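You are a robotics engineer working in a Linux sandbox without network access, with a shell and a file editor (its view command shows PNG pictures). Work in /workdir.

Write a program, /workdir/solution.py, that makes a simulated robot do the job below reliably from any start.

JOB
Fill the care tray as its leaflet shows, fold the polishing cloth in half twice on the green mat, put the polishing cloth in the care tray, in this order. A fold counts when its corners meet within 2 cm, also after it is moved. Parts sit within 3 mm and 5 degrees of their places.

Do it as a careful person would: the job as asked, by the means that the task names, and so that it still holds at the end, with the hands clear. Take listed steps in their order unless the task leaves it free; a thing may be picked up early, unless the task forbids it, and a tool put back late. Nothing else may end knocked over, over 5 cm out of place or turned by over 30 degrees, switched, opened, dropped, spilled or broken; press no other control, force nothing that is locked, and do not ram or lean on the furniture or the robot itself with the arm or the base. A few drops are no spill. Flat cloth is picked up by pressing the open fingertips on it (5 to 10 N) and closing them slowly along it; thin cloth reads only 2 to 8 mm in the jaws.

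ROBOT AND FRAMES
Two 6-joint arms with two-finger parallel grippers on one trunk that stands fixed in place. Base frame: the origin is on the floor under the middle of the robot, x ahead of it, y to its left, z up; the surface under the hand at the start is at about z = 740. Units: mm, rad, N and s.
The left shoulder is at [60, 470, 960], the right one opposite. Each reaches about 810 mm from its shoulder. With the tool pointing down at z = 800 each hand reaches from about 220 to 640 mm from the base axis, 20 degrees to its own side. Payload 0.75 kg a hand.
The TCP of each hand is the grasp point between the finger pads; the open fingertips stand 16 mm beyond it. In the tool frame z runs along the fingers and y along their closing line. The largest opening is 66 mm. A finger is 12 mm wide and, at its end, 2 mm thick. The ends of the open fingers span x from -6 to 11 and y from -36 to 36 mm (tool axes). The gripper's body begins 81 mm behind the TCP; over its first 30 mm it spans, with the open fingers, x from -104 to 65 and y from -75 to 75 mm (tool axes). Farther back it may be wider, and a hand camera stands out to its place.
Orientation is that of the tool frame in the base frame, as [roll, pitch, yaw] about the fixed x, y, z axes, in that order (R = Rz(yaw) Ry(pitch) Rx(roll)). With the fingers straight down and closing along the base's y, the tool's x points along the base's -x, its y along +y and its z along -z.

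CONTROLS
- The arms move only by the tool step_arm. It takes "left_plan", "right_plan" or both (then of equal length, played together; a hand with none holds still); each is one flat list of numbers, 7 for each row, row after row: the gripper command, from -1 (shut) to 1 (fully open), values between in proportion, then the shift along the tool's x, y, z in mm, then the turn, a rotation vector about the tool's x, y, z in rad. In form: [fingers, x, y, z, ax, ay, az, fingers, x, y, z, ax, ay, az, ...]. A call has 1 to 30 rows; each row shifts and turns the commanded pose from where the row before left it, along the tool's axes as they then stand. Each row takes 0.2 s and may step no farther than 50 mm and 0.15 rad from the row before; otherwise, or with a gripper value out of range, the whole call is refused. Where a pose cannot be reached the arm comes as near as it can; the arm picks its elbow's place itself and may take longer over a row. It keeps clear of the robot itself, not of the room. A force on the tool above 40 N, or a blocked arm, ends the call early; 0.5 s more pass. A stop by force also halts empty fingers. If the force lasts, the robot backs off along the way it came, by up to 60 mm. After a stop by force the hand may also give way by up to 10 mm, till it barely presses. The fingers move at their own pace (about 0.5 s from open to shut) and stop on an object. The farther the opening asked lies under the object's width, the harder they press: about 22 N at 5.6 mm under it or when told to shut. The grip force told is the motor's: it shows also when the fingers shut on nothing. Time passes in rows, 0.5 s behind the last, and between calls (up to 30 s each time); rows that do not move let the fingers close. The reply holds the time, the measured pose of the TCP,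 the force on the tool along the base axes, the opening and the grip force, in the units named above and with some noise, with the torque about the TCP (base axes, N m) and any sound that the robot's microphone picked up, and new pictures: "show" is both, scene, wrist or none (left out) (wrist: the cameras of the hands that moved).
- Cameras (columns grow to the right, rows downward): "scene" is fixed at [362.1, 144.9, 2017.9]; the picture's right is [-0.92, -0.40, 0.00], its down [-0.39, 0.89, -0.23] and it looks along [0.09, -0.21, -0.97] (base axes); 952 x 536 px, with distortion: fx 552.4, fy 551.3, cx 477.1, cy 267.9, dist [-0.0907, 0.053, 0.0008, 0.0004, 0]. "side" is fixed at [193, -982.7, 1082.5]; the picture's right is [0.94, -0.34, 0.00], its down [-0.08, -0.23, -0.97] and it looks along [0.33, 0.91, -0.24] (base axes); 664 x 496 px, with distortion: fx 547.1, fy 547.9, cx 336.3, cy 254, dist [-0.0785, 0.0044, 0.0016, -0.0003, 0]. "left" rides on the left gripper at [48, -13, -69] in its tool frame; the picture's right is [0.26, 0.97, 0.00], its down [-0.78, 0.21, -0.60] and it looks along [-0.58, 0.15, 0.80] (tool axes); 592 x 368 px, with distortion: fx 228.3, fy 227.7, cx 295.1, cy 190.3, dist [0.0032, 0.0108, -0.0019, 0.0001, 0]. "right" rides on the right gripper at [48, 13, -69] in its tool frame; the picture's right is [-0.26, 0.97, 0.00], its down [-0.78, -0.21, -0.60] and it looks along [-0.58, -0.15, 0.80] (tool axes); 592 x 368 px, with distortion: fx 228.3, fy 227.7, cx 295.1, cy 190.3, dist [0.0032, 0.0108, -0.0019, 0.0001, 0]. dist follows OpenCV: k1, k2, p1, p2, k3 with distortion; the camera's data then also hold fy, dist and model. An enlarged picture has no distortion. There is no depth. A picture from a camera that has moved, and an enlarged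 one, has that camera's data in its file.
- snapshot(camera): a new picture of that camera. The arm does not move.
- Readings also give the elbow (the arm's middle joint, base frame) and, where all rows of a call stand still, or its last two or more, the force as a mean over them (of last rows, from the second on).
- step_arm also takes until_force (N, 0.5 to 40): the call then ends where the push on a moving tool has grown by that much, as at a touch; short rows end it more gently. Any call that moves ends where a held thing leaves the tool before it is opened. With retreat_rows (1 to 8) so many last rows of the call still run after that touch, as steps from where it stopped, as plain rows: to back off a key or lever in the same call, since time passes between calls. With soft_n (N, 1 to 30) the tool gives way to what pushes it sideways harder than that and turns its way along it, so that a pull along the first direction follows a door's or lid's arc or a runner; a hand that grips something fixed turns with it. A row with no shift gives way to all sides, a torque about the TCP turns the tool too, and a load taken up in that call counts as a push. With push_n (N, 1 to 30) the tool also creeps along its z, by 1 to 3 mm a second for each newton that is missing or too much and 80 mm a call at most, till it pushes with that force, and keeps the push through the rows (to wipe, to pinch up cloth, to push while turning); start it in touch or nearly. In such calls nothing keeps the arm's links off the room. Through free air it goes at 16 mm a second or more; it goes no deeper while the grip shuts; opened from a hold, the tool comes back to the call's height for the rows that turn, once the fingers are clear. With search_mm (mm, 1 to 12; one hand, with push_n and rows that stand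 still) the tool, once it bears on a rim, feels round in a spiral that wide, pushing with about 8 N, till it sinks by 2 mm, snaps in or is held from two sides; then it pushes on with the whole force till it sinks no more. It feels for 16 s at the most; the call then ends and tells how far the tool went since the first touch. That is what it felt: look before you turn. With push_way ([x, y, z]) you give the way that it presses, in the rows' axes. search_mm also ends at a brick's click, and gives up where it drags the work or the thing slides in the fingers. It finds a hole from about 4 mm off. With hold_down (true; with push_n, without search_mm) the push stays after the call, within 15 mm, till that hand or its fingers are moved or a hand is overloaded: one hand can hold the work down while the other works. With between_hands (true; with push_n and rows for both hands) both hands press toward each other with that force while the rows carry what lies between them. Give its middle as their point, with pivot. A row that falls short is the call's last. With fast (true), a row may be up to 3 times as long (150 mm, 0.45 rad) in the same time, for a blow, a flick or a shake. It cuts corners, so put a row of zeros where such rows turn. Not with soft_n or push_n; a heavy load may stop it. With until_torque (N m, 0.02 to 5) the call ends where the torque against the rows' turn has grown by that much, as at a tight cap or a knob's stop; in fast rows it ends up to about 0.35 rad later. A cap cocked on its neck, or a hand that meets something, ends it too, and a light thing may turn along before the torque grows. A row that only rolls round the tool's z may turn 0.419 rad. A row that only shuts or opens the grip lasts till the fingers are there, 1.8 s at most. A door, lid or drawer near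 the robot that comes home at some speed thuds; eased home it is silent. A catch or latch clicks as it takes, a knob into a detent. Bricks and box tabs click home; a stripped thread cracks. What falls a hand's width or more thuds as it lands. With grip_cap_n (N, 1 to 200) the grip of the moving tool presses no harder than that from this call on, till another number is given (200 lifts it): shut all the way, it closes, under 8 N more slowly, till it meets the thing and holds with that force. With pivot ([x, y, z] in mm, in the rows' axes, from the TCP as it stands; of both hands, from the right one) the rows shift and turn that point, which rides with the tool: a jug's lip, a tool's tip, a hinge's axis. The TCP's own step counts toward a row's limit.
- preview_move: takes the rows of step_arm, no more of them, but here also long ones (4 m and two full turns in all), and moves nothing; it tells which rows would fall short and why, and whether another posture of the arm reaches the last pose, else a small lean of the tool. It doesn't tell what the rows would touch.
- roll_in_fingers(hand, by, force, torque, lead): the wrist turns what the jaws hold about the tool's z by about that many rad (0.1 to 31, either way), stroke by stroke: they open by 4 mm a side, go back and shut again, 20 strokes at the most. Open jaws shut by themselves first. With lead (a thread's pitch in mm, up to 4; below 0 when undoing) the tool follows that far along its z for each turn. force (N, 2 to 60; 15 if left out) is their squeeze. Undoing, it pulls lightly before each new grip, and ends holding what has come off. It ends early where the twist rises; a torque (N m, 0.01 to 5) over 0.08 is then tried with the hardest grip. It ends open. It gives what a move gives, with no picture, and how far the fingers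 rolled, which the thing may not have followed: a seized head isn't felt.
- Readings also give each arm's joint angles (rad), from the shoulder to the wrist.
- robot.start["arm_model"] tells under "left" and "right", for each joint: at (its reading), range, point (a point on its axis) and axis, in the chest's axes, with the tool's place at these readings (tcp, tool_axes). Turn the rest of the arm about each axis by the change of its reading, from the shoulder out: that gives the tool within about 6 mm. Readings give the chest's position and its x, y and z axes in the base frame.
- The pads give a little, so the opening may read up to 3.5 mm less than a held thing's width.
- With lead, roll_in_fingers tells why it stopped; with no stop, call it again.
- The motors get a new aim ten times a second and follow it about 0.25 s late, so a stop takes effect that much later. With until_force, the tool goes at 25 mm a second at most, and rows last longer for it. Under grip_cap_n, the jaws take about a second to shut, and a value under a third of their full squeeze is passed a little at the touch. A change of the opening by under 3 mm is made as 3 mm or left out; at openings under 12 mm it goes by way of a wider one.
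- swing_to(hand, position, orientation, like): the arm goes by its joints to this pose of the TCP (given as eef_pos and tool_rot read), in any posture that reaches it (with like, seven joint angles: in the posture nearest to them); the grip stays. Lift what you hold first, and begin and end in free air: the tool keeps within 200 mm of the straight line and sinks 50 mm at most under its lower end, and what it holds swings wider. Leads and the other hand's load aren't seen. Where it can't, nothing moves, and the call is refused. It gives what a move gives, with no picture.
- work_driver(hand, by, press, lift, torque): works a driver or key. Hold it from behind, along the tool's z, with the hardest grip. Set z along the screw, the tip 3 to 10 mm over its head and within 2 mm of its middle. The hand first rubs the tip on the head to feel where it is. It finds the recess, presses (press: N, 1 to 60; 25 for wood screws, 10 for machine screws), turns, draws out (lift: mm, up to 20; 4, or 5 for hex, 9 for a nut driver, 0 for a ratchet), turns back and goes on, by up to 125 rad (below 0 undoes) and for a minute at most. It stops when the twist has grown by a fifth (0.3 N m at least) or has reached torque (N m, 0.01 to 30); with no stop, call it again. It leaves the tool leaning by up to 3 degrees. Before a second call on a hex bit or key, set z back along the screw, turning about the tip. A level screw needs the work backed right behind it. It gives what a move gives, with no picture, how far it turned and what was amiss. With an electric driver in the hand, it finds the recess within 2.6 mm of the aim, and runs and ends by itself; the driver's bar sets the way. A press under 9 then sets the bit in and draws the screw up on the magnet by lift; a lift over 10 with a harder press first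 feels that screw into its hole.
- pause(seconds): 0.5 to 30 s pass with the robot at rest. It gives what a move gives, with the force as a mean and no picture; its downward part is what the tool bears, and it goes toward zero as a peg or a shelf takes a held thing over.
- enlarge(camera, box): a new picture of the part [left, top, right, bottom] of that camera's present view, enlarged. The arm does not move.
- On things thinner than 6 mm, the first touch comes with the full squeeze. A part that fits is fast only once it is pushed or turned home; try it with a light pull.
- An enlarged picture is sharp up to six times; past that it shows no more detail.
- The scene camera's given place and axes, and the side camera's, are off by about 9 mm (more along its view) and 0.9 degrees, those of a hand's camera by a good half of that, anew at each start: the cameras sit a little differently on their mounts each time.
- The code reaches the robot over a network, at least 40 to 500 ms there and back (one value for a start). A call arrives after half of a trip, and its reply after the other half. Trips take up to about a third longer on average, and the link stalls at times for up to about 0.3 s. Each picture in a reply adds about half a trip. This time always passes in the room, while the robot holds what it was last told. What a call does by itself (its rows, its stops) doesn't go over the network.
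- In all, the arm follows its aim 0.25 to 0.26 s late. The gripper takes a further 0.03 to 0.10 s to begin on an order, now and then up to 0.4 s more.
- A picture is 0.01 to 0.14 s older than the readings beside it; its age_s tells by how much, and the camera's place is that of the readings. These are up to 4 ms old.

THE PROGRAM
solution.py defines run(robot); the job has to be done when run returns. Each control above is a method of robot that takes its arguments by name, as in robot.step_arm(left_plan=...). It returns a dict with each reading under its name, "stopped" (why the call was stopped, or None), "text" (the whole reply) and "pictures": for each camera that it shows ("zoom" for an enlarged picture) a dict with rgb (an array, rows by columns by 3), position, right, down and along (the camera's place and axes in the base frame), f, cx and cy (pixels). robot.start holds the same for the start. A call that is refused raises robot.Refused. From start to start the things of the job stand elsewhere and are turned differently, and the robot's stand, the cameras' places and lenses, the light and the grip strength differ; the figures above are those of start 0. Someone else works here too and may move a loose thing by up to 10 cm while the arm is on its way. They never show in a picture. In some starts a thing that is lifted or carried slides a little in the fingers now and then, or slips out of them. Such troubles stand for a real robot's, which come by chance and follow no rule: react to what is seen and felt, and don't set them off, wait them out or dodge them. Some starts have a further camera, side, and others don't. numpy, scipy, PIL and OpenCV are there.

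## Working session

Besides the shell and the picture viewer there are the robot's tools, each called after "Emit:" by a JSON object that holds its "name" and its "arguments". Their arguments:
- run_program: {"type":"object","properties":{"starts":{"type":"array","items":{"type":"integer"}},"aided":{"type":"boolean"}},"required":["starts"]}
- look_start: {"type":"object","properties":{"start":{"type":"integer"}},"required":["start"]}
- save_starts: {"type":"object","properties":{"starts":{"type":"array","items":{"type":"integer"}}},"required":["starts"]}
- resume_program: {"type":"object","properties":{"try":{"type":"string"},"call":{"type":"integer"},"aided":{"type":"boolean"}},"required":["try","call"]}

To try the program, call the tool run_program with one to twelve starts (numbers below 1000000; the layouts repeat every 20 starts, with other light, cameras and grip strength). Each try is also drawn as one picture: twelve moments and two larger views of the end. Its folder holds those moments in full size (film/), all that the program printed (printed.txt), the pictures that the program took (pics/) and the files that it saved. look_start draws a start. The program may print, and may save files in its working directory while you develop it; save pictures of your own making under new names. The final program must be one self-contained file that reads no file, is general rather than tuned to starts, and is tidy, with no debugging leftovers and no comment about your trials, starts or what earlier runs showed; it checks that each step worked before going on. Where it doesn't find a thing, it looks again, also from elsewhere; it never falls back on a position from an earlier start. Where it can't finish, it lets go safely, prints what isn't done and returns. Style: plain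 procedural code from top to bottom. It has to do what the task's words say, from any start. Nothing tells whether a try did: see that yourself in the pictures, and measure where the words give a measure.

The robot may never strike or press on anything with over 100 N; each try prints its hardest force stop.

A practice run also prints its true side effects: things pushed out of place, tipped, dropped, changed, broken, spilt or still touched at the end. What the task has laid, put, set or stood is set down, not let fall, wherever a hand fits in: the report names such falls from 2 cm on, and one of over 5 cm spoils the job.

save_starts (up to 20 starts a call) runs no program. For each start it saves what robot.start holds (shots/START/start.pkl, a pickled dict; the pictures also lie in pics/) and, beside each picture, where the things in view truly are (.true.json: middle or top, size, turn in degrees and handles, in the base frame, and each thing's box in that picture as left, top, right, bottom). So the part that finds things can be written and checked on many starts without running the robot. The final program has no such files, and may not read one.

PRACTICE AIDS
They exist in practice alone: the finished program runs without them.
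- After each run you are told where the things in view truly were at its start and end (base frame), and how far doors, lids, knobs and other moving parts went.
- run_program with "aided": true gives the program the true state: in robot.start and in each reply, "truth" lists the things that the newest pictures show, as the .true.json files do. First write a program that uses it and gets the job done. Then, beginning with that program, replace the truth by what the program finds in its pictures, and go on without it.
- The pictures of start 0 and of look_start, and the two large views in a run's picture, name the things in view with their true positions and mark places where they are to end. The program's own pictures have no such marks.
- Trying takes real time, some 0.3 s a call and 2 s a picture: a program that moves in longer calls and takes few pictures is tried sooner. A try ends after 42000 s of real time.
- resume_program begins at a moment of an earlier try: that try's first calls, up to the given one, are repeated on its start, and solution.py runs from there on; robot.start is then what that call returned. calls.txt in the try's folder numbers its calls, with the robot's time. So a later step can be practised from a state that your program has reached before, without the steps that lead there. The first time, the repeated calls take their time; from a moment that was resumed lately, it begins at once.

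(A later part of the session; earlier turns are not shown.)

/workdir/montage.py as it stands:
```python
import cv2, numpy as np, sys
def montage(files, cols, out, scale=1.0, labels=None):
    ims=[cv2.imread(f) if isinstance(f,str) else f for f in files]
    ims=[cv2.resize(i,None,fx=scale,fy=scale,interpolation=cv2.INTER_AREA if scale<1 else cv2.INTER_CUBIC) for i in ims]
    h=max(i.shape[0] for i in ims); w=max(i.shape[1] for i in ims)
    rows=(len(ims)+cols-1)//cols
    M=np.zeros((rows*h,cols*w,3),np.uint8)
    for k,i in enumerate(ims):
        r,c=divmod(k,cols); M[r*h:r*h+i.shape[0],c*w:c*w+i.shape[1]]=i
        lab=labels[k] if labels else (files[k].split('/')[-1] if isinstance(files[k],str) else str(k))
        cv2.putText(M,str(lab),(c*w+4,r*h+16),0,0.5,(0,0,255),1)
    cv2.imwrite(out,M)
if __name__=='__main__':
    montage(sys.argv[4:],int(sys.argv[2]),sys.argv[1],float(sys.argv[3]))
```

View /workdir/runs/142_start802/film.png

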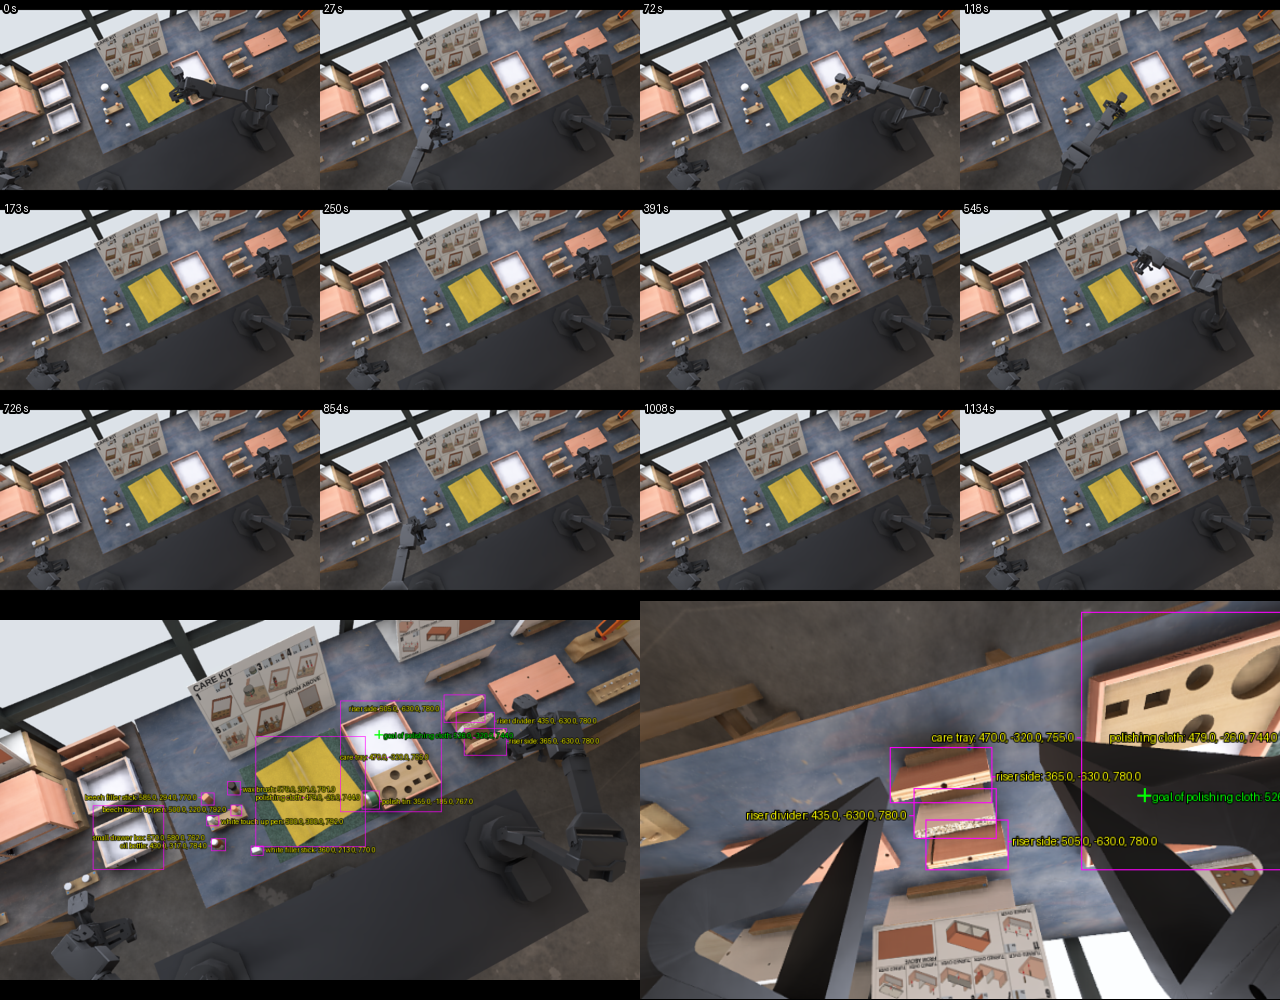

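```bash
cd /workdir && cat s4_parts_eye.py
```

```text
# ---------------------------------------------------------------- seeing the parts
# A part's pose has its origin in the middle of its foot and z along its height.

def shape_of(name):
    return STAND if name == "stand" else PARTS[name]


def distance_to(name, pose, points):
    """Roughly how far these points lie outside that thing; below zero inside it."""
    shape, local = shape_of(name), (points - pose[:3, 3]) @ pose[:3, :3]
    height = local[..., 2]
    if "box" in shape:
        aside = (np.abs(local[..., :2]) - shape["box"]).max(-1)
    else:
        levels = np.array([piece[1:] for piece in shape["stack"]], float)
        aside = np.hypot(local[..., 0], local[..., 1]) - np.interp(height, levels[:, :2].ravel(), levels[:, 2:].ravel())
    return np.maximum(aside, np.maximum(-height, height - shape["height"]))


def pieces_of(name):
    """The thing as convex pieces: the colour and the corners of each."""
    shape = shape_of(name)
    if "box" in shape:
        (x, y), z = shape["box"], shape["height"]
        corners = [(i * x, j * y, k * z) for i in (-1, 1) for j in (-1, 1) for k in (0, 1)]
        return [(shape["colour"], np.array(corners, float))]
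    return [(colour, np.vstack([ring(UP * low, lower, 16)[:, 0], ring(UP * high, upper, 16)[:, 0]]))
            for colour, low, high, lower, upper in shape["stack"]]


def corners_of(name, pose):
    return carry(pose, np.vstack([corners for _, corners in pieces_of(name)]))


def own_outline(name, eye):
    """The edges and the limbs of a thing in its own frame, for a camera at `eye` in that frame."""
    shape, lines = shape_of(name), []
    if "box" in shape:
        corners = pieces_of(name)[0][1]
        for a, b in [(a, b) for a in range(8) for b in range(a) if a ^ b in (1, 2, 4)]:
            middle = (corners[a] + corners[b]) / 2
            lines.append(straight(corners[a], corners[b], unit(corners.mean(0) - middle),
                                  int(np.linalg.norm(corners[a] - corners[b]) / 3) + 2))
        return np.vstack(lines)
    below, was_facing = None, eye[2] < 0
    for colour, low, high, lower, upper in shape["stack"] + [(None, shape["height"], None, 0, 0)]:
        rim = ring(UP * low, max(lower, below[1]) if below else lower, 16 + int(shape["width"]))
        if colour:
            limb = (lower + (upper - lower) / (high - low) * (eye[2] - low)) / np.hypot(eye[0], eye[1])
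            facing = -rim[:, 2] @ heading(bearing(eye)) > limb
            for sign in (-1, 1) if abs(limb) < 0.98 else ():
                outward = heading(bearing(eye) + sign * np.arccos(limb))
                foot, top = UP * low + lower * outward, UP * high + upper * outward
                lines.append(straight(foot, top, -outward, int((high - low) / 3)))
        else:
            facing = np.full(len(rim), eye[2] > low)
        lines.append(rim[(facing != was_facing) | facing & bool(colour and below and below[0] != colour)])
        below, was_facing = (colour, upper), facing
    return np.vstack(lines)


def visible_outline(w, view, name, pose):
    """Those rows of the thing's own outline that neither it, the tray nor another known thing covers."""
    eye = view.pose[:3, 3]
    outline = own_outline(name, carry(np.linalg.inv(pose), eye))
    points = carry(pose, outline[:, 0])
    rays = points[:, None] + unit(eye - points)[:, None] * np.r_[1:12, 12:130:3][:, None]
    in_tray = carry(np.linalg.inv(tray_pose(w)), points)
    over_insert = (np.abs(in_tray[:, :2]) < TRAY_HALF).all(1) & (in_tray[:, 0] < INSERT_END)
    sunk = over_insert & (in_tray[:, 2] < INSERT_TOP - 1.5)
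    free = (distance_to(name, pose, rays).min(1) > -0.25) & ~sunk
    for other, place in w.parts.items():
        if other != name:
            free &= distance_to(other, place, rays).min(1) > 1
    return outline[free]


def pixels_per_mm(view, points):
    return view.focal[0] / np.maximum(20, (points - view.pose[:3, 3]) @ view.pose[:3, 2])


def fit_part(w, view, name, guess, spread, reach):
    """Fit a part's edges in a picture. `spread` holds, as columns, the twists by which it may be off.

    Bright or rounded things look a little larger or smaller than they are, so their swell is fitted too.
    Returns the pose and the share of its visible edges that were found where that pose has them."""
    pose, amounts = guess, np.zeros(spread.shape[1] + 1)

    def placed(outline):
        return carry_outline(pose, outline - 0.25 * amounts[-1] * outline[:, 2:] * [[1], [0], [0]])

    for width in reaches(reach * pixels_per_mm(view, guess[:3, 3])):
        outline = visible_outline(w, view, name, pose)
        if len(outline) < 10:
            return pose, 0.0
        pixels, normals, found, visible = find_edges(view, view.tint, placed(outline), width, 0.07)
        outline, pixels, normals = (rows[found & visible] for rows in (outline, pixels, normals))
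        for scale in (width, width / 2, width / 3):
            points, _, inward = np.moveaxis(placed(outline), 1, 0)
            slopes, misses = edge_slopes(view, points, normals), ((pixels - project(view, points)) * normals).sum(1)
            slopes = np.c_[twist_slopes(slopes, points, pose[:3, 3]) @ spread, -0.25 * (slopes * inward).sum(1)]
            amounts = amounts + robust_step(slopes, misses, max(scale, 1), np.eye(len(amounts)), amounts)[0]
            pose = nudged(guess, spread @ amounts[:-1])
    return pose, (np.abs(misses) < 0.6 + 0.4 * pixels_per_mm(view, points)).sum() / max(25, visible.sum())


def on_the_level(shift, swing=0.4):
    """The spread of a thing that may have shifted and turned on a level top."""
    return np.diag([shift, shift, 0.3, 0.002, 0.002, swing])


def learn_cast(w, view):
    """Take the mat's margin as that camera's measure of colour."""
    margin = carry(mat_pose(w), oblong(UP * MAT_TOP, np.subtract(MAT_HALF, 8), 60)[:, 0])
    tints = sample(np.where(view.hidden[..., None], np.float32(np.nan), view.tint), project(view, margin))
    w.casts[view.name] = np.nanmedian(tints, axis=0)


def likeness(w, view, colour):
    """How much each pixel looks like that colour, from 0 to 1."""
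    if colour not in view.likeness:
        middle, width = COLOURS[colour]
        away = (((view.tint - w.casts[view.name] - middle) / width) ** 2).sum(-1)
        view.likeness[colour] = (np.exp(-away ** 2 / 40) * ~view.hidden).astype(np.float32)
    return view.likeness[colour]


def point_under(view, pixels, height):
    """The points at that height which an enlarged picture shows at these pixels."""
    rays = (pixels - view.centre) / view.focal @ view.pose[:3, :2].T + view.pose[:3, 2]
    return view.pose[:3, 3] + rays * (height - view.pose[2, 3]) / rays[..., 2:]


def favour_changes(w, view):
    """In this enlarged picture, let colours count most where it differs from the first look at the bench."""
    place_view(w, w.first_look)
    pixels = np.moveaxis(np.indices(view.hidden.shape)[::-1], 0, -1)
    earlier = project(w.first_look, point_under(view, pixels, bench_z(w)))
    low, high = (sample(extreme(w.first_look.log, np.ones((3, 3))), earlier) for extreme in (cv2.erode, cv2.dilate))
    now = view.log - np.nanmedian(view.log - (low + high) / 2, axis=(0, 1))
    change = np.nan_to_num(np.linalg.norm(now - np.clip(now, low, high), axis=2))
    size = int(5 * pixels_per_mm(view, mat_pose(w)[:3, 3])) | 1
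    change = ndimage.grey_opening(ndimage.grey_closing(np.clip((change - 0.12) / 0.15, 0, 1), size), size)
    for colour in COLOURS:
        view.likeness[colour] = (likeness(w, view, colour) * (0.35 + 0.4 * change) + 0.25 * change).astype(np.float32)
    view.change = change  # DEV


def paint(view, name, pose):
    """Weights for each of the thing's colours, high on it and negative just around it, and their top left pixel."""
    pieces, level = pieces_of(name), carry(np.linalg.inv(pose), view.pose[:3, 3])[2]
    pieces.sort(key=lambda piece: -abs(piece[1][:, 2].mean() - level))
    hulls = [project(view, carry(pose, corners)) for _, corners in pieces]
    margin = int(4 * pixels_per_mm(view, pose[:3, 3])) + 1
    corner = np.vstack(hulls).min(0).astype(int) - margin
    labels = np.zeros((np.vstack(hulls).max(0).astype(int) + margin + 1 - corner)[::-1], np.uint8)
    colours = sorted({colour for colour, _ in pieces})
    for (colour, _), hull in zip(pieces, hulls):
        cv2.fillConvexPoly(labels, cv2.convexHull((hull - corner).round().astype(np.int32)), 1 + colours.index(colour))
    outside, weights, total = ndimage.distance_transform_edt(labels == 0) > margin / 4, {}, 1e-9
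    for index, colour in enumerate(colours, 1):
        inside = labels == index
        if colour in COLOURS and inside.any():
            around, size = outside & (ndimage.distance_transform_edt(~inside) < margin), np.sqrt(inside.sum())
            weights[colour] = inside / size - around * size / max(around.sum(), 2.5 * size * margin)
            total += size
    return {colour: (weight / total).astype(np.float32) for colour, weight in weights.items()}, corner


def match_colours(w, view, name, pose, reach):
    """Slide the thing's colours over the picture, up to `reach` mm from this pose: the best score and pose."""
    weights, corner = paint(view, name, pose)
    reach, scores = int(reach * pixels_per_mm(view, pose[:3, 3])), 0
    for colour, weight in weights.items():
        window = cv2.warpAffine(likeness(w, view, colour), np.c_[np.eye(2), reach - corner],
                                tuple(int(size + 2 * reach) for size in weight.shape[::-1]))
        scores = scores + cv2.matchTemplate(window, weight, cv2.TM_CCORR)
    shift = np.array(np.unravel_index(scores.argmax(), scores.shape)[::-1]) - reach
    middle = carry(pose, UP * 0.6 * shape_of(name)["height"])
    return scores.max(), shifted(pose, point_under(view, project(view, middle) + shift, middle[2]) - middle)


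def ground_under(w, point):
    """The point of the bench, mat, tray or pen stand that lies under this one."""
    on_mat, in_tray = (carry(np.linalg.inv(pose), point)[:2] for pose in (mat_pose(w), tray_pose(w)))
    height = CLOTH_TOP if (np.abs(on_mat) < MAT_HALF).all() else 0
    if (np.abs(in_tray) < TRAY_HALF).all():
        height = INSERT_TOP if in_tray[0] < INSERT_END else TRAY_FLOOR
    if "stand" in w.parts and (np.abs(carry(np.linalg.inv(w.parts["stand"]), point)[:2]) < STAND["box"]).all():
        height = STAND["height"]
    return np.array([point[0], point[1], bench_z(w) + height])


def standing(name, spot):
    return [frame(spot, turn(UP * yaw)) for yaw in ANY_TURN[:12 if "box" in shape_of(name) else 1]]


def lying(name, spot):
    shape = PARTS[name]
    rests = zip((0, np.pi / 2), shape["box"]) if "box" in shape else [(0, shape["width"] / 2)]
    from_middle = frame(UP * -shape["height"] / 2)
    return [frame(spot + UP * rise, turn(UP * yaw) @ turn([0, -np.pi / 2, 0]) @ turn(UP * roll)) @ from_middle
            for roll, rise in rests for yaw in ANY_TURN]


def middle_of(name, pose):
    return carry(pose, UP * shape_of(name)["height"] / 2)


def in_view(view, name, pose):
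    return (np.abs(project(view, middle_of(name, pose)) / view.size - 0.5) < 0.8).all()


def is_possible(w, name, pose):
    """Whether the thing could be there: neither in the tray's wall nor in another thing."""
    middle = middle_of(name, pose)
    local = carry(np.linalg.inv(tray_pose(w)), middle)
    in_wall = -TRAY_WALL - 4 < (np.abs(local[:2]) - TRAY_HALF).max() < 4 and local[2] < TRAY_TOP + 4
    in_other = any(distance_to(other, place, middle) <= 2 for other, place in w.parts.items() if other != name)
    return not in_wall and not in_other


def grounded(w, name, pose):
    """This pose, raised or lowered onto what lies under it."""
    return shifted(pose, UP * (ground_under(w, middle_of(name, pose))[2] - corners_of(name, pose)[:, 2].min()))


def likelihood(w, name, pose):
    """How much a sighting there counts: less far from the work, and less each time a hand has missed it there."""
    x, y, _ = carry(np.linalg.inv(mat_pose(w)), middle_of(name, pose))
    return is_possible(w, name, pose) * 0.62 ** (times_missed(w, name, pose) + (x > 260 or not -430 < y < 520))


def times_missed(w, name, pose):
    return sum(missed == name and np.linalg.norm(place - middle_of(name, pose)) < 15 for missed, place in w.misses)


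def varied(name, poses):
    """The first of these poses that differ from each other, with only some at any one place."""
    chosen, weights = [], [20 * ("box" in shape_of(name)), 0, 30, 1]
    for pose in poses:
        near = [other for other in chosen if np.linalg.norm(middle_of(name, other) - middle_of(name, pose)) < 30]
        if len(near) < 16 and all(np.abs((pose - other)[:3] * weights).max() > 4 for other in near):
            chosen.append(pose)
        if len(chosen) == 40:
            break
    return chosen


def search(w, view, name, guesses, reach):
    """A score of at most 1 and the likeliest pose of the thing within `reach` mm of one of these guesses.

    A pen's colour may not stand out from its stand, so there its edges suffice."""
    rough = [(*match_colours(w, view, name, guess, reach), guess) for guess in guesses if in_view(view, name, guess)]
    rough = [grounded(w, name, pose) if np.linalg.norm((pose - guess)[:3, 3]) > 12 else pose
             for _, pose, guess in sorted(rough, key=lambda found: -found[0])]
    starts = [(0.0, match_colours(w, view, name, pose, 10)[1])
              for pose in varied(name, (pose for pose in rough if is_possible(w, name, pose)))]
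    if "pen" in name and "stand" in w.parts:
        in_stand = [w.parts["stand"] @ frame((0, y, 4)) for y in (-40, 40)]
        starts += [(0.4, pose) for pose in in_stand if in_view(view, name, pose) and is_possible(w, name, pose)]
    best = (0.0, None)
    for least, pose in starts:
        fits = [fit_part(w, view, name, pose, on_the_level(3), 3)]
        if fits[0][1] < 0.6:
            fits.append(fit_part(w, view, name, pose, on_the_level(4), 6))
        fit, edges = max(fits, key=lambda found: found[1])
        colours = max(least, match_colours(w, view, name, fit, 0)[0])
        best = max(best, (np.cbrt(colours * edges ** 2) * likelihood(w, name, fit), fit), key=lambda found: found[0])
    return best
```

```bash
cd /workdir && cat s5_parts.py
```

```text
# ---------------------------------------------------------------- keeping clear

def solid(corners, step):
    """Points that fill a block whose 8 corners are ordered as a 2 x 2 x 2 array."""
    corners = np.reshape(corners, (2, 2, 2, 3)).astype(float)
    lengths = [np.linalg.norm(np.diff(corners, axis=k), axis=-1).max() for k in range(3)]
    blends = [np.linspace((1, 0), (0, 1), 2 + int(length / step)) for length in lengths]
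    return np.einsum("ia,jb,kc,abcd->ijkd", *blends, corners, optimize=True).reshape(-1, 3)


def hand_points(gap):
    body = [[(x, y, z) for x in xs for y in ys for z in zs] for xs, ys, zs in HAND_BODY]
    return np.vstack([solid(block, 7) for block in finger_blocks(gap)] + [solid(block, 12) for block in body])


def moving_points(w, hand):
    """Points of the hand and of the part that it holds, in the tip frame."""
    arm, points = w.arms[hand], hand_points(max(w.arms[hand].gap, w.reading[hand + "_finger_gap"]))
    return np.vstack([points, corners_of(arm.holds, arm.held)]) if arm.holds else points


def room_around(w, points, apart_from=None):
    """How near these points come to the bench, the tray or a known thing. Room below counts fourfold."""
    local = carry(np.linalg.inv(tray_pose(w)), points)
    beyond, height = (np.abs(local[:, :2]) - TRAY_HALF).max(1), local[:, 2]
    rim = np.maximum(np.abs(beyond + TRAY_WALL / 2) - TRAY_WALL / 2, height - TRAY_TOP)
    insert = np.maximum(np.maximum(beyond, local[:, 0] - INSERT_END), 4 * (height - INSERT_TOP))
    return min([rim.min(), insert.min(), 4 * height.min()] +
               [distance_to(name, pose, points).min() for name, pose in w.parts.items() if name != apart_from])


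def roll_of(w, hand, pose):
    """How far the wrist is turned away from straight ahead."""
    return wrap(bearing(pose[:3, 1]) - np.pi / 2 - bearing(pose[:3, 3] - w.arms[hand].shoulder))


def way_between(w, hand, start, end):
    """Poses from start to end, with the wrist turning the way that its range allows."""
    yaws = [bearing(pose[:3, 3] - w.arms[hand].shoulder) + roll_of(w, hand, pose) for pose in (start, end)]
    first, last = (turn(-UP * yaw) @ pose[:3, :3] for yaw, pose in zip(yaws, (start, end)))
    return [frame(start[:3, 3] + share * (end[:3, 3] - start[:3, 3]),
                  turn(UP * np.interp(share, (0, 1), yaws)) @ turn(share * turn_of(last @ first.T)) @ first)
            for share in np.linspace(0, 1, 25)]


def travel(w, hand, goal, stride=30.0):
    """Come down on a pose, by a way just high enough that the hand and its load pass over everything."""
    points, way = moving_points(w, hand), way_between(w, hand, true_pose(w, hand), shifted(goal, UP * 20))
    lows = [carry(pose, points)[:, 2].min() - bench_z(w) for pose in way]
    for level in range(22, 220, 10):
        lifted = [shifted(pose, UP * max(0, level - low)) for pose, low in zip(way, lows)]
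        if all(room_around(w, carry(pose, points)) > 16 for pose in lifted):
            break
    glide(w, {hand: lifted + [goal]}, stride)


def park(w, hand):
    if np.linalg.norm(difference(park_pose(w, hand), true_pose(w, hand))[:3]) > 60:
        travel(w, hand, park_pose(w, hand), 45)


def rise(w, hand, height):
    """Go straight up till the tip is that far above the bench."""
    pose = true_pose(w, hand)
    if pose[2, 3] < bench_z(w) + height - 5:
        glide(w, {hand: [shifted(pose, UP * (bench_z(w) + height - pose[2, 3]))]}, 18)


# ---------------------------------------------------------------- choosing how to hold a part
# A hold is the part's pose in the tip frame.

def like_places(name, pose, price=0.0):
    """This pose with the part turned about its height in every way that leaves it as it was."""
    return [(price, pose @ frame(0, turn(UP * angle))) for angle in ANY_TURN[::12 if "box" in PARTS[name] else 1]]


def standing_places(name, spot):
    """Ways to stand a part on this spot. A stick is best turned so that it faces both arms."""
    weight = 8 if "box" in PARTS[name] else 0
    return [(weight * abs(wrap(yaw - np.pi / 4, np.pi / 2)), frame(spot, turn(UP * yaw))) for yaw in ANY_TURN]


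def lying_places(w, hand, name, spot):
    """Ways to lay a part on this spot, best with its top toward that arm, which can then stand it up."""
    toward_arm = bearing(w.arms[hand].shoulder - spot)
    angles = [(abs(wrap(bearing(pose[:3, 2]) - toward_arm)), pose) for pose in lying(name, spot)]
    return [(4 * angle + 40 * (angle > 0.7), pose @ frame(0, turn(UP * roll)))
            for angle, pose in angles for roll in (0, np.pi)]


def width_in(name, held):
    shape = PARTS[name]
    if "box" in shape:
        return 2 * np.abs(held[1, :2]) @ shape["box"]
    return shape["width"]


def gripped(name, held):
    """The hold once the jaws have centred the part and set it square between them."""
    angle = bearing(held[1, :2])
    angle -= wrap(angle, np.pi / 2) if "box" in PARTS[name] else 0
    pivot = carry(held, UP * -(held[:3, 3] @ held[:3, 2]))
    squaring = turn(np.cross(held[:3, :3] @ heading(angle), [0, 1, 0]))
    return frame(pivot * [1, 0, 1], squaring) @ frame(-pivot) @ held


def ways_to_hold(name, upright):
    """Holds with their prices. A lying part is held aslant, so that the hand can stand it up."""
    sides, heights, leans = [(0, 0)], PARTS[name]["grips"], (12, 0, 20, 28, 36, 44, -12, -24)
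    if "box" in PARTS[name]:
        sides = [(side + off, 25 * abs(off)) for side in (0, np.pi / 2) for off in (0, -0.3, 0.3)]
    if not upright:
        heights, leans = (*heights, 19), (56, 48, 64, 76, 90, 104, 120, 132, -48, -56, -70, -90, -110, -130)
    for side, price in sides:
        for rank, height in enumerate(heights):
            for lean in leans:
                axes = hand_axes(side, np.radians(lean))
                grip = frame(UP * height + (6 if upright else 2.5) * axes[:, 2], axes)
                yield price + 2 * rank + abs(abs(lean) - leans[0]) / 8 + 2 * (lean < 0), np.linalg.inv(grip)


def best_place(w, hand, name, held, places, opening):
    """Of these priced poses of a held part, the one that suits the hand best, and its whole price."""
    options, best, points = [], (np.inf, None), hand_points(min(OPEN, width_in(name, held) + opening))
    for price, place in places:
        pose = place @ np.linalg.inv(held)
        if abs(pose[2, 1]) < 0.55 and pose[2, 2] < -0.2:
            passed = pose, shifted(pose, UP * 90), outlook_for(name, place, pose)
            spare = min(reach_to_spare(w, hand, near) for near in passed)
            if spare > 8:
                price += roll_of(w, hand, pose) ** 2 + max(0, 45 - spare) ** 2 / 200 + 300 * pose[2, 1] ** 2
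                options.append((price, place, pose))
    for price, place, pose in sorted(options, key=lambda option: option[0]):
        room = room_around(w, carry(pose, points), name) if price < best[0] else 0
        if room > 1.5:
            best = min(best, (price + max(0, 10 - room) ** 2 / 4, place), key=lambda pair: pair[0])
    return best


def choose_hold(w, hand, name, goals):
    """The price of bringing a part to one of these poses, the best hold, and the part's pose as turned for it."""
    best = (np.inf, None, None)
    for price, held in sorted(ways_to_hold(name, w.parts[name][2, 2] > 0.9), key=lambda way: way[0]):
        if price < best[0]:
            taking, place = best_place(w, hand, name, held, like_places(name, w.parts[name]), 16)
            if price + taking < best[0]:
                putting = best_place(w, hand, name, gripped(name, held), goals, 9)[0]
                best = min(best, (price + taking + putting, held, place), key=lambda plan: plan[0])
    return best


# ---------------------------------------------------------------- finding the parts

def spots_around(w, middle, half, step):
    return [ground_under(w, point) for point in ground_grid(middle, half, step, 0).reshape(-1, 3)]


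def look_at_spots(w, camera, spots, margin):
    around = [(x, y, z) for x in (-margin, margin) for y in (-margin, margin) for z in (0, 90)]
    return look(w, camera, np.vstack([np.add(spots, shift) for shift in around]))


def guesses_at(w, name, spots, stances):
    in_hole = [hole_pose(w, name)] if name in PARTS and name in w.parts else []
    return in_hole + [pose for spot in spots for stance in stances for pose in stance(name, spot)]


def hunt(w, name):
    """Look for a thing, standing or fallen: where it was taken, all over the bench, then through the hands' cameras."""
    stances, best = (standing,) if name == "stand" else (standing, lying), (0.0, None)
    if name in w.taken_from:
        view = look_at_spots(w, "scene", [w.taken_from[name][:3, 3]], 80)
        score, pose = search(w, view, name, [w.taken_from[name]], 12)
        note('   hunt at origin', name, round(score, 2))
        if score > 0.62:
            return pose
    last = w.parts[name][:3, 3] if name in w.parts else carry(mat_pose(w), (0, 300, 0))
    areas = [last] + sorted((carry(mat_pose(w), (x, y, 0)) for x in (-90, 190) for y in (-420, -140, 140, 420)),
                            key=lambda area: np.linalg.norm(area - last))
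    for area in areas:
        spots = spots_around(w, area, (100, 100), 100)
        view = look_at_spots(w, "scene", spots, 70)
        if name in w.parts:
            favour_changes(w, view)
        found = search(w, view, name, guesses_at(w, name, spots, stances), 60)
        best = max(best, found, key=lambda found: found[0])
        note('   hunt', name, area, round(found[0], 2), None if found[1] is None else found[1][:3, 2:].T.ravel())
        if best[0] > 0.62:
            return best[1]
    for area in areas[:5] if best[1] is None else [best[1][:3, 3]] + areas[:4]:
        hand = "left" if area[1] > 0 else "right"
        way = (area - w.arms[hand].shoulder) * [1, 1, 0]
        outlook = w.arms[hand].shoulder + unit(way) * np.clip(np.linalg.norm(way) - 90, 260, 530)
        travel(w, hand, frame([*outlook[:2], bench_z(w) + 190], hand_axes(bearing(way))), 45)
        guesses = guesses_at(w, name, spots_around(w, area, (120, 120), 60), stances)
        found = search(w, look(w, hand), name, guesses, 35)
        best = max(best, found, key=lambda found: found[0])
        note('   hunt', hand, name, area, round(found[0], 2), None if found[1] is None else found[1][:3, 2:].T.ravel())
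        park(w, hand)
        if best[0] > 0.62:
            break
    if best[0] < 0.3:
        raise Stuck(f"the {name} was not found")
    return best[1]


def find_parts(w):
    """Make sure of every part that is not in the tray or in a hand, where it was or else anew."""
    zone = spots_around(w, carry(mat_pose(w), (40, 330, 0)), (220, 165), 110)
    names = [name for name in reversed(PARTS) if name not in w.seated + [arm.holds for arm in w.arms.values()]]
    if "stand" not in w.parts:
        view, names = look_at_spots(w, "scene", zone, 50), ["stand"] + names
    elif names:
        view = look_at_spots(w, "scene", [w.parts[name][:3, 3] for name in names], 60)
    lost = []
    for name in names:
        if name in w.parts:
            score, pose = search(w, view, name, [w.parts[name]], 5)
        else:
            score, pose = search(w, view, name, guesses_at(w, name, [] if "pen" in name else zone, (standing,)), 70)
        note('   seen', name, round(score, 2), '' if name not in w.parts or pose is None else (pose - w.parts[name])[:3, 3])
        if score > (0.36 if name in w.parts or "pen" in name else 0.5):
            w.parts[name] = pose
        else:
            lost.append(name)
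    for name in lost:
        w.parts[name] = hunt(w, name)


def relay_spot(w, name):
    """A free, even place that both hands reach well. A pen may topple on the cloth, so it needs the bare mat."""
    grid, radius = carry(mat_pose(w), ground_grid((0, 0), MAT_HALF, 2, MAT_TOP)), PARTS[name]["width"] / 2
    cloth = is_cloth(w, look(w, "scene", grid[::20, ::20].reshape(-1, 3)), grid)
    cloth = ndimage.binary_fill_holes(ndimage.binary_opening(cloth, iterations=2))
    bare, covered = (2 * ndimage.distance_transform_edt(np.pad(mask, 1))[1:-1, 1:-1] for mask in (~cloth, cloth))
    prices = np.max([np.linalg.norm(grid - arm.shoulder, axis=2) for arm in w.arms.values()], axis=0)
    prices += np.abs(grid[..., 1]) / 4 + 1.2 * np.maximum(0, w.state[0] - MAT_HALF[0] + 70 - grid[..., 0])
    prices += np.where(cloth, 250 * ("pen" in name) + 8 * np.maximum(0, radius + 18 - covered),
                       12 * np.maximum(0, radius + 12 - bare))
    best = (np.inf, None)
    for index in np.argsort(prices, axis=None):
        index = np.unravel_index(index, prices.shape)
        if prices[index] > best[0]:
            break
        price = prices[index] + 3 * max(0, 70 - room_around(w, grid[index][None] + UP * 30, name))
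        best = min(best, (price, grid[index] + UP * (CLOTH_TOP - MAT_TOP) * cloth[index]), key=lambda pair: pair[0])
    return best[1]


def see_tray(w):
    """See where the tray is now, with both hands out of the way."""
    for hand in HANDS:
        park(w, hand)
    before = tray_pose(w)  # DEV
    if not track_tray(w) and not track_tray(w):
        raise Stuck("the care tray was not found")
    note('   tray', difference(tray_pose(w), before)[[0, 1, 5]] * [1, 1, 57])


# ---------------------------------------------------------------- taking and setting down

def look_at_part(w, hand, name, pose, margin=14.0):
    return look(w, hand, np.vstack([corners_of(name, pose) + margin * heading(k * np.pi / 2) for k in range(4)]))


def best_fit(w, view, name, guesses, spread, reach, trust=0.0):
    """The fit from the first guess, unless it is poor and another is better: by `trust`, more if it is far off."""
    def merit(fit):
        change = middle_of(name, fit[0]) - middle_of(name, guesses[0]), 60 * (fit[0] - guesses[0])[:3, 2]
        return fit[1] - trust * (1 + np.linalg.norm(change, axis=1).sum() / 13)

    first = fit_part(w, view, name, guesses[0], spread, reach)
    if first[1] > 0.72:
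        return first
    other = max((fit_part(w, view, name, guess, spread, reach) for guess in guesses[1:]), key=merit)
    return other if merit(other) > first[1] else first


def outlook_for(name, pose, grip):
    """The pose above a grip from which the hand's camera has the part in view."""
    return shifted(grip, (corners_of(name, pose)[:, 2].max() + 18 - grip[2, 3]) * (UP - grip[:3, 2] * [1, 1, 0]))


def take(w, hand, name, held):
    """Look at a part from close by, come down on it and grip it."""
    arm, pose = w.arms[hand], w.parts[name]
    grip = pose @ np.linalg.inv(held)
    arm.gap = min(OPEN, width_in(name, held) + 16)
    outlook = outlook_for(name, pose, grip)
    while room_around(w, carry(outlook, moving_points(w, hand))) < 10:
        outlook = shifted(outlook, UP * 10)
    travel(w, hand, outlook, 40)
    view = look_at_part(w, hand, name, pose)
    guesses = [pose] + [shifted(pose, 7 * heading(angle)) for angle in ANY_TURN[::4]]
    pose, edges = best_fit(w, view, name, guesses, np.diag([4, 4, 1.2, 0.02, 0.02, 0.3]), 6)
    if edges < 0.55:
        guesses.insert(0, shifted(guesses[0], UP * 3))
        pose, edges = best_fit(w, view, name, guesses, np.diag([4, 4, 2.2, 0.04, 0.04, 0.3]), 6)
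    note(name, hand, 'moved', difference(pose, w.parts[name])[:3], round(edges, 2), 'lean', np.degrees(np.arccos(-grip[2, 2])).round(), 'yaw', np.degrees(bearing(grip[:3, 1]) - np.pi / 2).round(), 'spare', round(reach_to_spare(w, hand, grip)), 'room', round(room_around(w, carry(grip, moving_points(w, hand)), name), 1))
    if edges < (0.35 if times_missed(w, name, w.parts[name]) else 0.5):
        w.misses.append((name, middle_of(name, w.parts[name])))
        raise Setback(f"the {name} is not where it was")
    w.parts[name], grip = pose, pose @ np.linalg.inv(held)
    travel(w, hand, shifted(grip, UP * 14), 20)
    for attempt in range(3):
        glide(w, {hand: [grip]}, 6)
        miss = carry(np.linalg.inv(grip), true_pose(w, hand)[:3, 3])
        note('   miss', miss)
        if np.abs(miss).max() < 3.5 or attempt == 2:
            break
        glide(w, {hand: [shifted(grip, UP * 30), shifted(grip, UP * 14)]}, 8)
    opening, width = arm.gap, width_in(name, gripped(name, held))
    set_gap(w, {hand: np.r_[np.linspace(opening, width - 2, 5), 0, 0]})
    gap = w.reading[hand + "_finger_gap"]
    note('   shut', _state(w, [hand]))
    if not width - 5 < gap < width + 3:
        set_gap(w, {hand: [opening] * 2})
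        w.misses.append((name, middle_of(name, pose)))
        raise Setback(f"the {hand} hand did not get the {name}")
    w.taken_from[name] = w.parts.pop(name)
    arm.holds, arm.load, arm.held = name, gap, gripped(name, np.linalg.inv(true_pose(w, hand)) @ w.taken_from[name])


def check_hold(w, hand, view=None):
    """See how the part sits in the fingers: it may have slid, rolled or swung about the pads."""
    arm = w.arms[hand]
    view = view or look_at_part(w, hand, arm.holds, true_pose(w, hand) @ arm.held, 20)
    check_grip(w, hand)
    tip = view.pose @ np.linalg.inv(arm.lens)
    pads, guess = carry(tip, (0, 0, -8)), tip @ arm.held
    rolled = 1.5 if PARTS[arm.holds]["width"] > 30 else 0.5
    spread = np.c_[np.kron(np.eye(2), tip[:3, :3]) * [rolled, 0.5, 0.5, 0.015, 0.035, 0.02], np.r_[2 * UP, 0, 0, 0]]
    spread[:3] += np.cross(spread[3:].T, guess[:3, 3] - pads).T
    for widest, trust in ((2, 0.13), (6, 0.06)):
        guesses = [frame(pads, turn(tip[:3, 1] * 0.13 * swing)) @ frame(-pads - UP * slide) @ guess
                   for swing in sorted(range(-widest, widest + 1), key=abs) for slide in (0, 6, 12, 18, 24, -6)]
        pose, edges = best_fit(w, view, arm.holds, guesses, spread, 2 + 2 * rolled, trust)
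        note('   hold', (np.linalg.inv(tip) @ pose - arm.held)[:3, 3], 'tilt', np.degrees(np.cross(guess[:3, 2], pose[:3, 2]) @ tip[:3, :3]), round(edges, 2))
        if edges > 0.62:
            break
    if edges > 0.4:
        arm.held = np.linalg.inv(tip) @ pose


def let_go(w, hand, opening):
    arm, gap = w.arms[hand], w.reading[hand + "_finger_gap"]
    w.parts[arm.holds], arm.holds = true_pose(w, hand) @ arm.held, None
    set_gap(w, {hand: np.minimum(OPEN, gap + np.array([-3, 0, 3, opening, opening]))})


def foot_of(w, hand):
    return true_pose(w, hand) @ w.arms[hand].held


def set_down(w, hand, places):
    """Set the held part down in one of these poses, and let go only once the ground holds it up."""
    arm, name = w.arms[hand], w.arms[hand].holds
    place = best_place(w, hand, name, arm.held, places, 9)[1]
    if place is None:
        place = foot_of(w, hand)
        place = frame(places[0][1][:3, 3] + UP * (place[2, 3] - corners_of(name, place)[:, 2].min()), place[:3, :3])

    def over(height):
        return shifted(place, UP * height) @ np.linalg.inv(arm.held)

    travel(w, hand, over(18))
    check_hold(w, hand)
    glide(w, {hand: [over(18), over(8)]}, 6)
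    for depth, highest in ((2.5, 0.5), (4, 2), (6, np.inf), (11, np.inf), (18, np.inf)):
        glide(w, {hand: [over(-depth)]}, 2.5, until_force=6)
        note('   down', (foot_of(w, hand) - place)[:3, 3], np.degrees(np.cross(place[:3, 2], foot_of(w, hand)[:3, 2])), _state(w, [hand]))
        if 1 - depth < foot_of(w, hand)[2, 3] - place[2, 3] < highest:
            break
    let_go(w, hand, 9 + np.clip(room_around(w, carry(true_pose(w, hand), moving_points(w, hand))), -2, 17))
    w.parts[name] = shifted(place, (w.parts[name] - place)[:3, 3] * [1, 1, 0])
    rise(w, hand, PARTS[name]["height"] + 25)


def look_at_hole(w, name):
    """From one picture, see how the part sits in the right hand and where exactly its hole is."""
    mouth = carry(hole_pose(w, name), UP * HOLE_DEPTH)
    ends = carry(foot_of(w, "right"), UP * [[0], [PARTS[name]["height"] + 4]])
    view = look(w, "right", np.vstack([ring(mouth, 50, 8)[:, 0], ends]))
    check_hold(w, "right", view)
    for other, place in [*w.parts.items(), (name, foot_of(w, "right"))]:
        for _, corners in pieces_of(other):
            hide(view, carry(place, corners), 3)
    w.spread[TRAY, TRAY] += np.diag([2.0, 2.0, 0.008]) ** 2
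    before = hole_pose(w, name)[:3, 3] - true_pose(w, 'right')[:3, 3]  # DEV
    found = calibrate(w, view, ["holes"], 7 * pixels_per_mm(view, mouth))
    note('   holes', found, hole_pose(w, name)[:3, 3] - true_pose(w, 'right')[:3, 3] - before)
    return found


def is_seated(w, name):
    """Look whether the part under the right hand sits down in its hole, and note where it is."""
    place = hole_pose(w, name)
    guesses = [shifted(place, UP * height) for height in (0, 10, HOLE_DEPTH)]
    view = look_at_part(w, "right", name, place)
    pose, edges = best_fit(w, view, name, guesses, np.diag([0.7, 0.7, 1.0, 0.02, 0.02, 0.03]), 3, 0.08)
    note('   SEAT', name, difference(pose, place)[:3], np.degrees(np.arccos(pose[2, 2])).round(1), round(edges, 2))
    if edges < 0.42 or pose[2, 3] > place[2, 3] + 5:
        w.parts[name] = pose if edges > 0.55 else w.parts[name]
        return False
    w.seated.append(name)
    w.parts[name] = place
    return True


def find_in_hole(w, name):
    """Take the right hand over the part's hole, and look from there whether it sits in it."""
    above = carry(hole_pose(w, name), UP * (PARTS[name]["height"] + 35))
    travel(w, "right", frame(above, hand_axes(bearing(above - w.arms["right"].shoulder), 0.2)))
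    return is_seated(w, name)


def seat(w, name):
    """Put the part in the right hand into its hole. Returns whether it went in.

    The hand tilts a little on its way down, so that all joints keep running and none sticks."""
    hand, arm = "right", w.arms["right"]
    place = best_place(w, hand, name, arm.held, like_places(name, hole_pose(w, name)), 9)[1]
    if place is None:
        return False
    spin, errors, allowance = np.linalg.inv(hole_pose(w, name)) @ place, [], np.zeros(3)
    tilts = [0.003 * heading(bearing(place[:3, 3] - arm.shoulder) + angle) for angle in ANY_TURN[3::6]]

    def over(height, tilt=np.zeros(3)):
        twist = np.r_[allowance + UP * (HOLE_DEPTH + height), tilt * max(height, -5)]
        return nudged(hole_pose(w, name) @ spin, twist) @ np.linalg.inv(arm.held)

    def miss():
        return (foot_of(w, hand) - hole_pose(w, name))[:3, 3]

    for attempt in range(6):
        camera_side = over(0)[:3, 0]
        for height in (22, 45):
            travel(w, hand, shifted(over(height), -(22 + (33 + height) * camera_side[2]) * camera_side * [1, 1, 0]))
            if look_at_hole(w, name):
                break
        else:
            raise Setback(f"the hole for the {name} is not where it was")
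        joints = joints_for(w, hand, over(0), read_joints(w, hand))
        tilt = max(tilts, key=lambda tilt: np.abs(joints_for(w, hand, over(15, tilt), joints) - joints)[:5].min())
        glide(w, {hand: [over(max(30, height), tilt), over(12, tilt)]}, 8)
        glide(w, {hand: [over(level, tilt) for level in (0, -5, -HOLE_DEPTH - 4)]}, 3, until_force=3.5)
        note('   went', miss(), w.reading['right_force'])
        if min(abs(miss()[2]), abs(miss()[2] - HOLE_DEPTH)) > 3:
            glide(w, {hand: [shifted(true_pose(w, hand), -UP * max(7, miss()[2] + 4))]}, 3, until_force=5)
            note('   more', miss(), w.reading['right_force'])
        if miss()[2] < 4:
            check_hold(w, hand)
        if -8 < miss()[2] < 4:
            let_go(w, hand, 9)
            rise(w, hand, PARTS[name]["height"] + 25)
            if not is_seated(w, name) and not find_in_hole(w, name):
                raise Setback(f"the {name} does not sit in its hole")
            return True
        errors.append((miss() - allowance) * [1, 1, 0])
        allowance = 0.25 * attempt * heading(2.4 * attempt) - np.sum(errors, axis=0) / (len(errors) + 1.5)
        glide(w, {hand: [shifted(true_pose(w, hand), UP * (HOLE_DEPTH + 22 - miss()[2]))]}, 7)
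    return False


def stand_for_right(w, name, spot):
    """Stand a part on the spot. A fallen one may first have to be laid there the other way round."""
    for laying in (False, True):
        goals = {hand: lying_places(w, hand, name, spot) if laying else standing_places(name, spot) for hand in HANDS}
        plans = {hand: choose_hold(w, hand, name, goals[hand]) for hand in HANDS}
        hand = min(HANDS, key=lambda hand: plans[hand][0])
        if plans[hand][1] is not None:
            _, held, w.parts[name] = plans[hand]
            take(w, hand, name, held)
            set_down(w, hand, goals[hand])
            if laying:
                raise Setback(f"the {name} had to be turned round")
            return
    w.misses.append((name, middle_of(name, w.parts[name])))
    raise Setback(f"the {name} seems to be out of reach")


def bring_to_tray(w, name):
    """Take a part with the right hand and seat it. One out of its reach is first stood on the mat for it."""
    see_tray(w)
    find_parts(w)
    spot, goals = relay_spot(w, name), like_places(name, hole_pose(w, name))
    stands = name in w.parts and w.parts[name][2, 2] > 0.9
    if stands and np.linalg.norm((w.parts[name] - hole_pose(w, name))[:2, 3]) < 16 and find_in_hole(w, name):
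        return
    if w.arms["left"].holds:
        set_down(w, "left", standing_places(name, spot))
    elif not w.arms["right"].holds and (w.parts[name][2, 2] < 0.9 or choose_hold(w, "right", name, goals)[0] > 5):
        stand_for_right(w, name, spot)
    park(w, "left")
    if not w.arms["right"].holds:
        _, held, place = choose_hold(w, "right", name, goals)
        if held is None:
            raise Setback(f"the right hand has no hold on the {name}")
        w.parts[name] = place
        take(w, "right", name, held)
    if not seat(w, name):
        set_down(w, "right", standing_places(name, spot))
        raise Setback(f"the {name} did not go into its hole")


def check_tray(w):
    """Make sure that all parts still sit in their holes, in doubt from close by. Put in again what does not."""
    before = w.state.copy()
    see_tray(w)
    if np.linalg.norm((w.state - before)[TRAY] * [1, 1, 130]) < 5:
        w.state = before
        w.parts.update({name: hole_pose(w, name) for name in w.seated})
    view = look_at_spots(w, "scene", [hole_pose(w, name)[:3, 3] for name in PARTS], 30)
    shown = {name: fit_part(w, view, name, hole_pose(w, name), on_the_level(1, 0.02), 2)[1] for name in w.seated}
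    note('   TRAY', np.array(list(shown.values())))
    for name in PARTS:
        if shown.get(name, 1) < 0.55:
            w.seated.remove(name)
            find_in_hole(w, name)
        if name not in w.seated:
            bring_to_tray(w, name)
            raise Setback(f"the {name} had come out of its hole")
```

```bash
cd /workdir; cmp solution.py cand_142.py && echo same; ls runs/142_start802/pics | grep png | sed -n 30,140p | tr '\n' ' '; echo; sed -n 60,125p runs/142_start802/calls.txt | tr '\n' ';'; python3 montage.py /tmp/m.png 4 0.45 runs/142_start802/pics/{093,094,095,096,097,099,100,101,103,104,105,107,127,129}_zoom.png runs/142_start802/pics/{110,113}_right.png
```

```text
same
061_right.png 064_zoom.png 065_zoom.png 066_zoom.png 069_zoom.png 076_zoom.png 085_zoom.png 093_zoom.png 094_zoom.png 095_zoom.png 096_zoom.png 097_zoom.png 099_zoom.png 100_zoom.png 101_zoom.png 103_zoom.png 104_zoom.png 105_zoom.png 107_zoom.png 110_right.png 113_right.png 117_right.png 121_right.png 124_right.png 127_zoom.png 129_zoom.png 132_zoom.png 133_zoom.png 134_zoom.png 136_zoom.png 137_zoom.png 138_zoom.png 139_zoom.png 140_zoom.png 142_zoom.png 143_zoom.png 144_zoom.png 145_zoom.png 148_right.png 152_right.png 155_right.png 159_left.png 162_right.png 165_zoom.png 167_zoom.png 170_zoom.png 171_zoom.png 172_zoom.png 173_zoom.png 174_zoom.png 175_zoom.png 177_zoom.png 178_zoom.png 179_zoom.png 180_zoom.png 181_zoom.png 183_zoom.png 185_right.png 189_right.png 192_right.png 195_right.png 199_left.png 201_zoom.png 203_zoom.png 206_zoom.png 207_zoom.png 209_zoom.png 210_zoom.png 211_zoom.png 212_zoom.png 213_zoom.png 214_zoom.png 215_zoom.png 216_zoom.png 217_zoom.png 219_zoom.png 221_right.png 224_right.png 228_right.png 231_right.png 234_right.png 237_zoom.png 239_zoom.png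 242_zoom.png 243_zoom.png 244_zoom.png 245_zoom.png 246_zoom.png 247_zoom.png 248_zoom.png 249_zoom.png 251_zoom.png 252_zoom.png 253_zoom.png 254_zoom.png 256_right.png 260_right.png 263_right.png 266_right.png 269_right.png 272_zoom.png 274_zoom.png 277_zoom.png 278_zoom.png 279_zoom.png 280_zoom.png 281_zoom.png 282_zoom.png 283_zoom.png 284_zoom.png 285_zoom.png 
60 117.6 s step_arm;61 117.7 s enlarge;62 119.4 s step_arm;63 121.4 s step_arm;64 124.0 s step_arm;65 125.6 s step_arm;66 129.6 s step_arm;67 133.9 s step_arm;68 134.0 s enlarge;69 135.7 s step_arm;70 137.3 s step_arm;71 139.7 s step_arm;72 142.6 s step_arm;73 144.2 s step_arm;74 147.0 s step_arm;75 147.1 s enlarge;76 147.2 s enlarge;77 147.7 s enlarge;78 148.0 s enlarge;79 151.5 s enlarge;80 155.1 s enlarge;81 158.8 s enlarge;82 162.3 s enlarge;83 165.8 s enlarge;84 169.3 s enlarge;85 172.8 s enlarge;86 176.4 s enlarge;87 182.5 s step_arm;88 182.6 s snapshot;89 188.6 s step_arm;90 191.0 s step_arm;91 191.1 s snapshot;92 196.9 s step_arm;93 199.7 s step_arm;94 199.9 s snapshot;95 206.0 s step_arm;96 207.8 s step_arm;97 207.9 s snapshot;98 213.5 s step_arm;99 216.7 s step_arm;100 216.8 s snapshot;101 223.2 s step_arm;102 223.2 s enlarge;103 228.0 s step_arm;104 228.1 s enlarge;105 230.6 s step_arm;106 234.5 s step_arm;107 234.5 s enlarge;108 234.7 s enlarge;109 235.2 s enlarge;110 235.5 s enlarge;111 239.1 s enlarge;112 242.6 s enlarge;113 246.1 s enlarge;114 249.6 s enlarge;115 253.2 s enlarge;116 256.7 s enlarge;117 260.2 s enlarge;118 263.8 s enlarge;119 269.9 s step_arm;120 270.0 s snapshot;121 275.8 s step_arm;122 279.2 s step_arm;123 279.3 s snapshot;124 286.2 s step_arm;125 289.0 s step_arm;
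```

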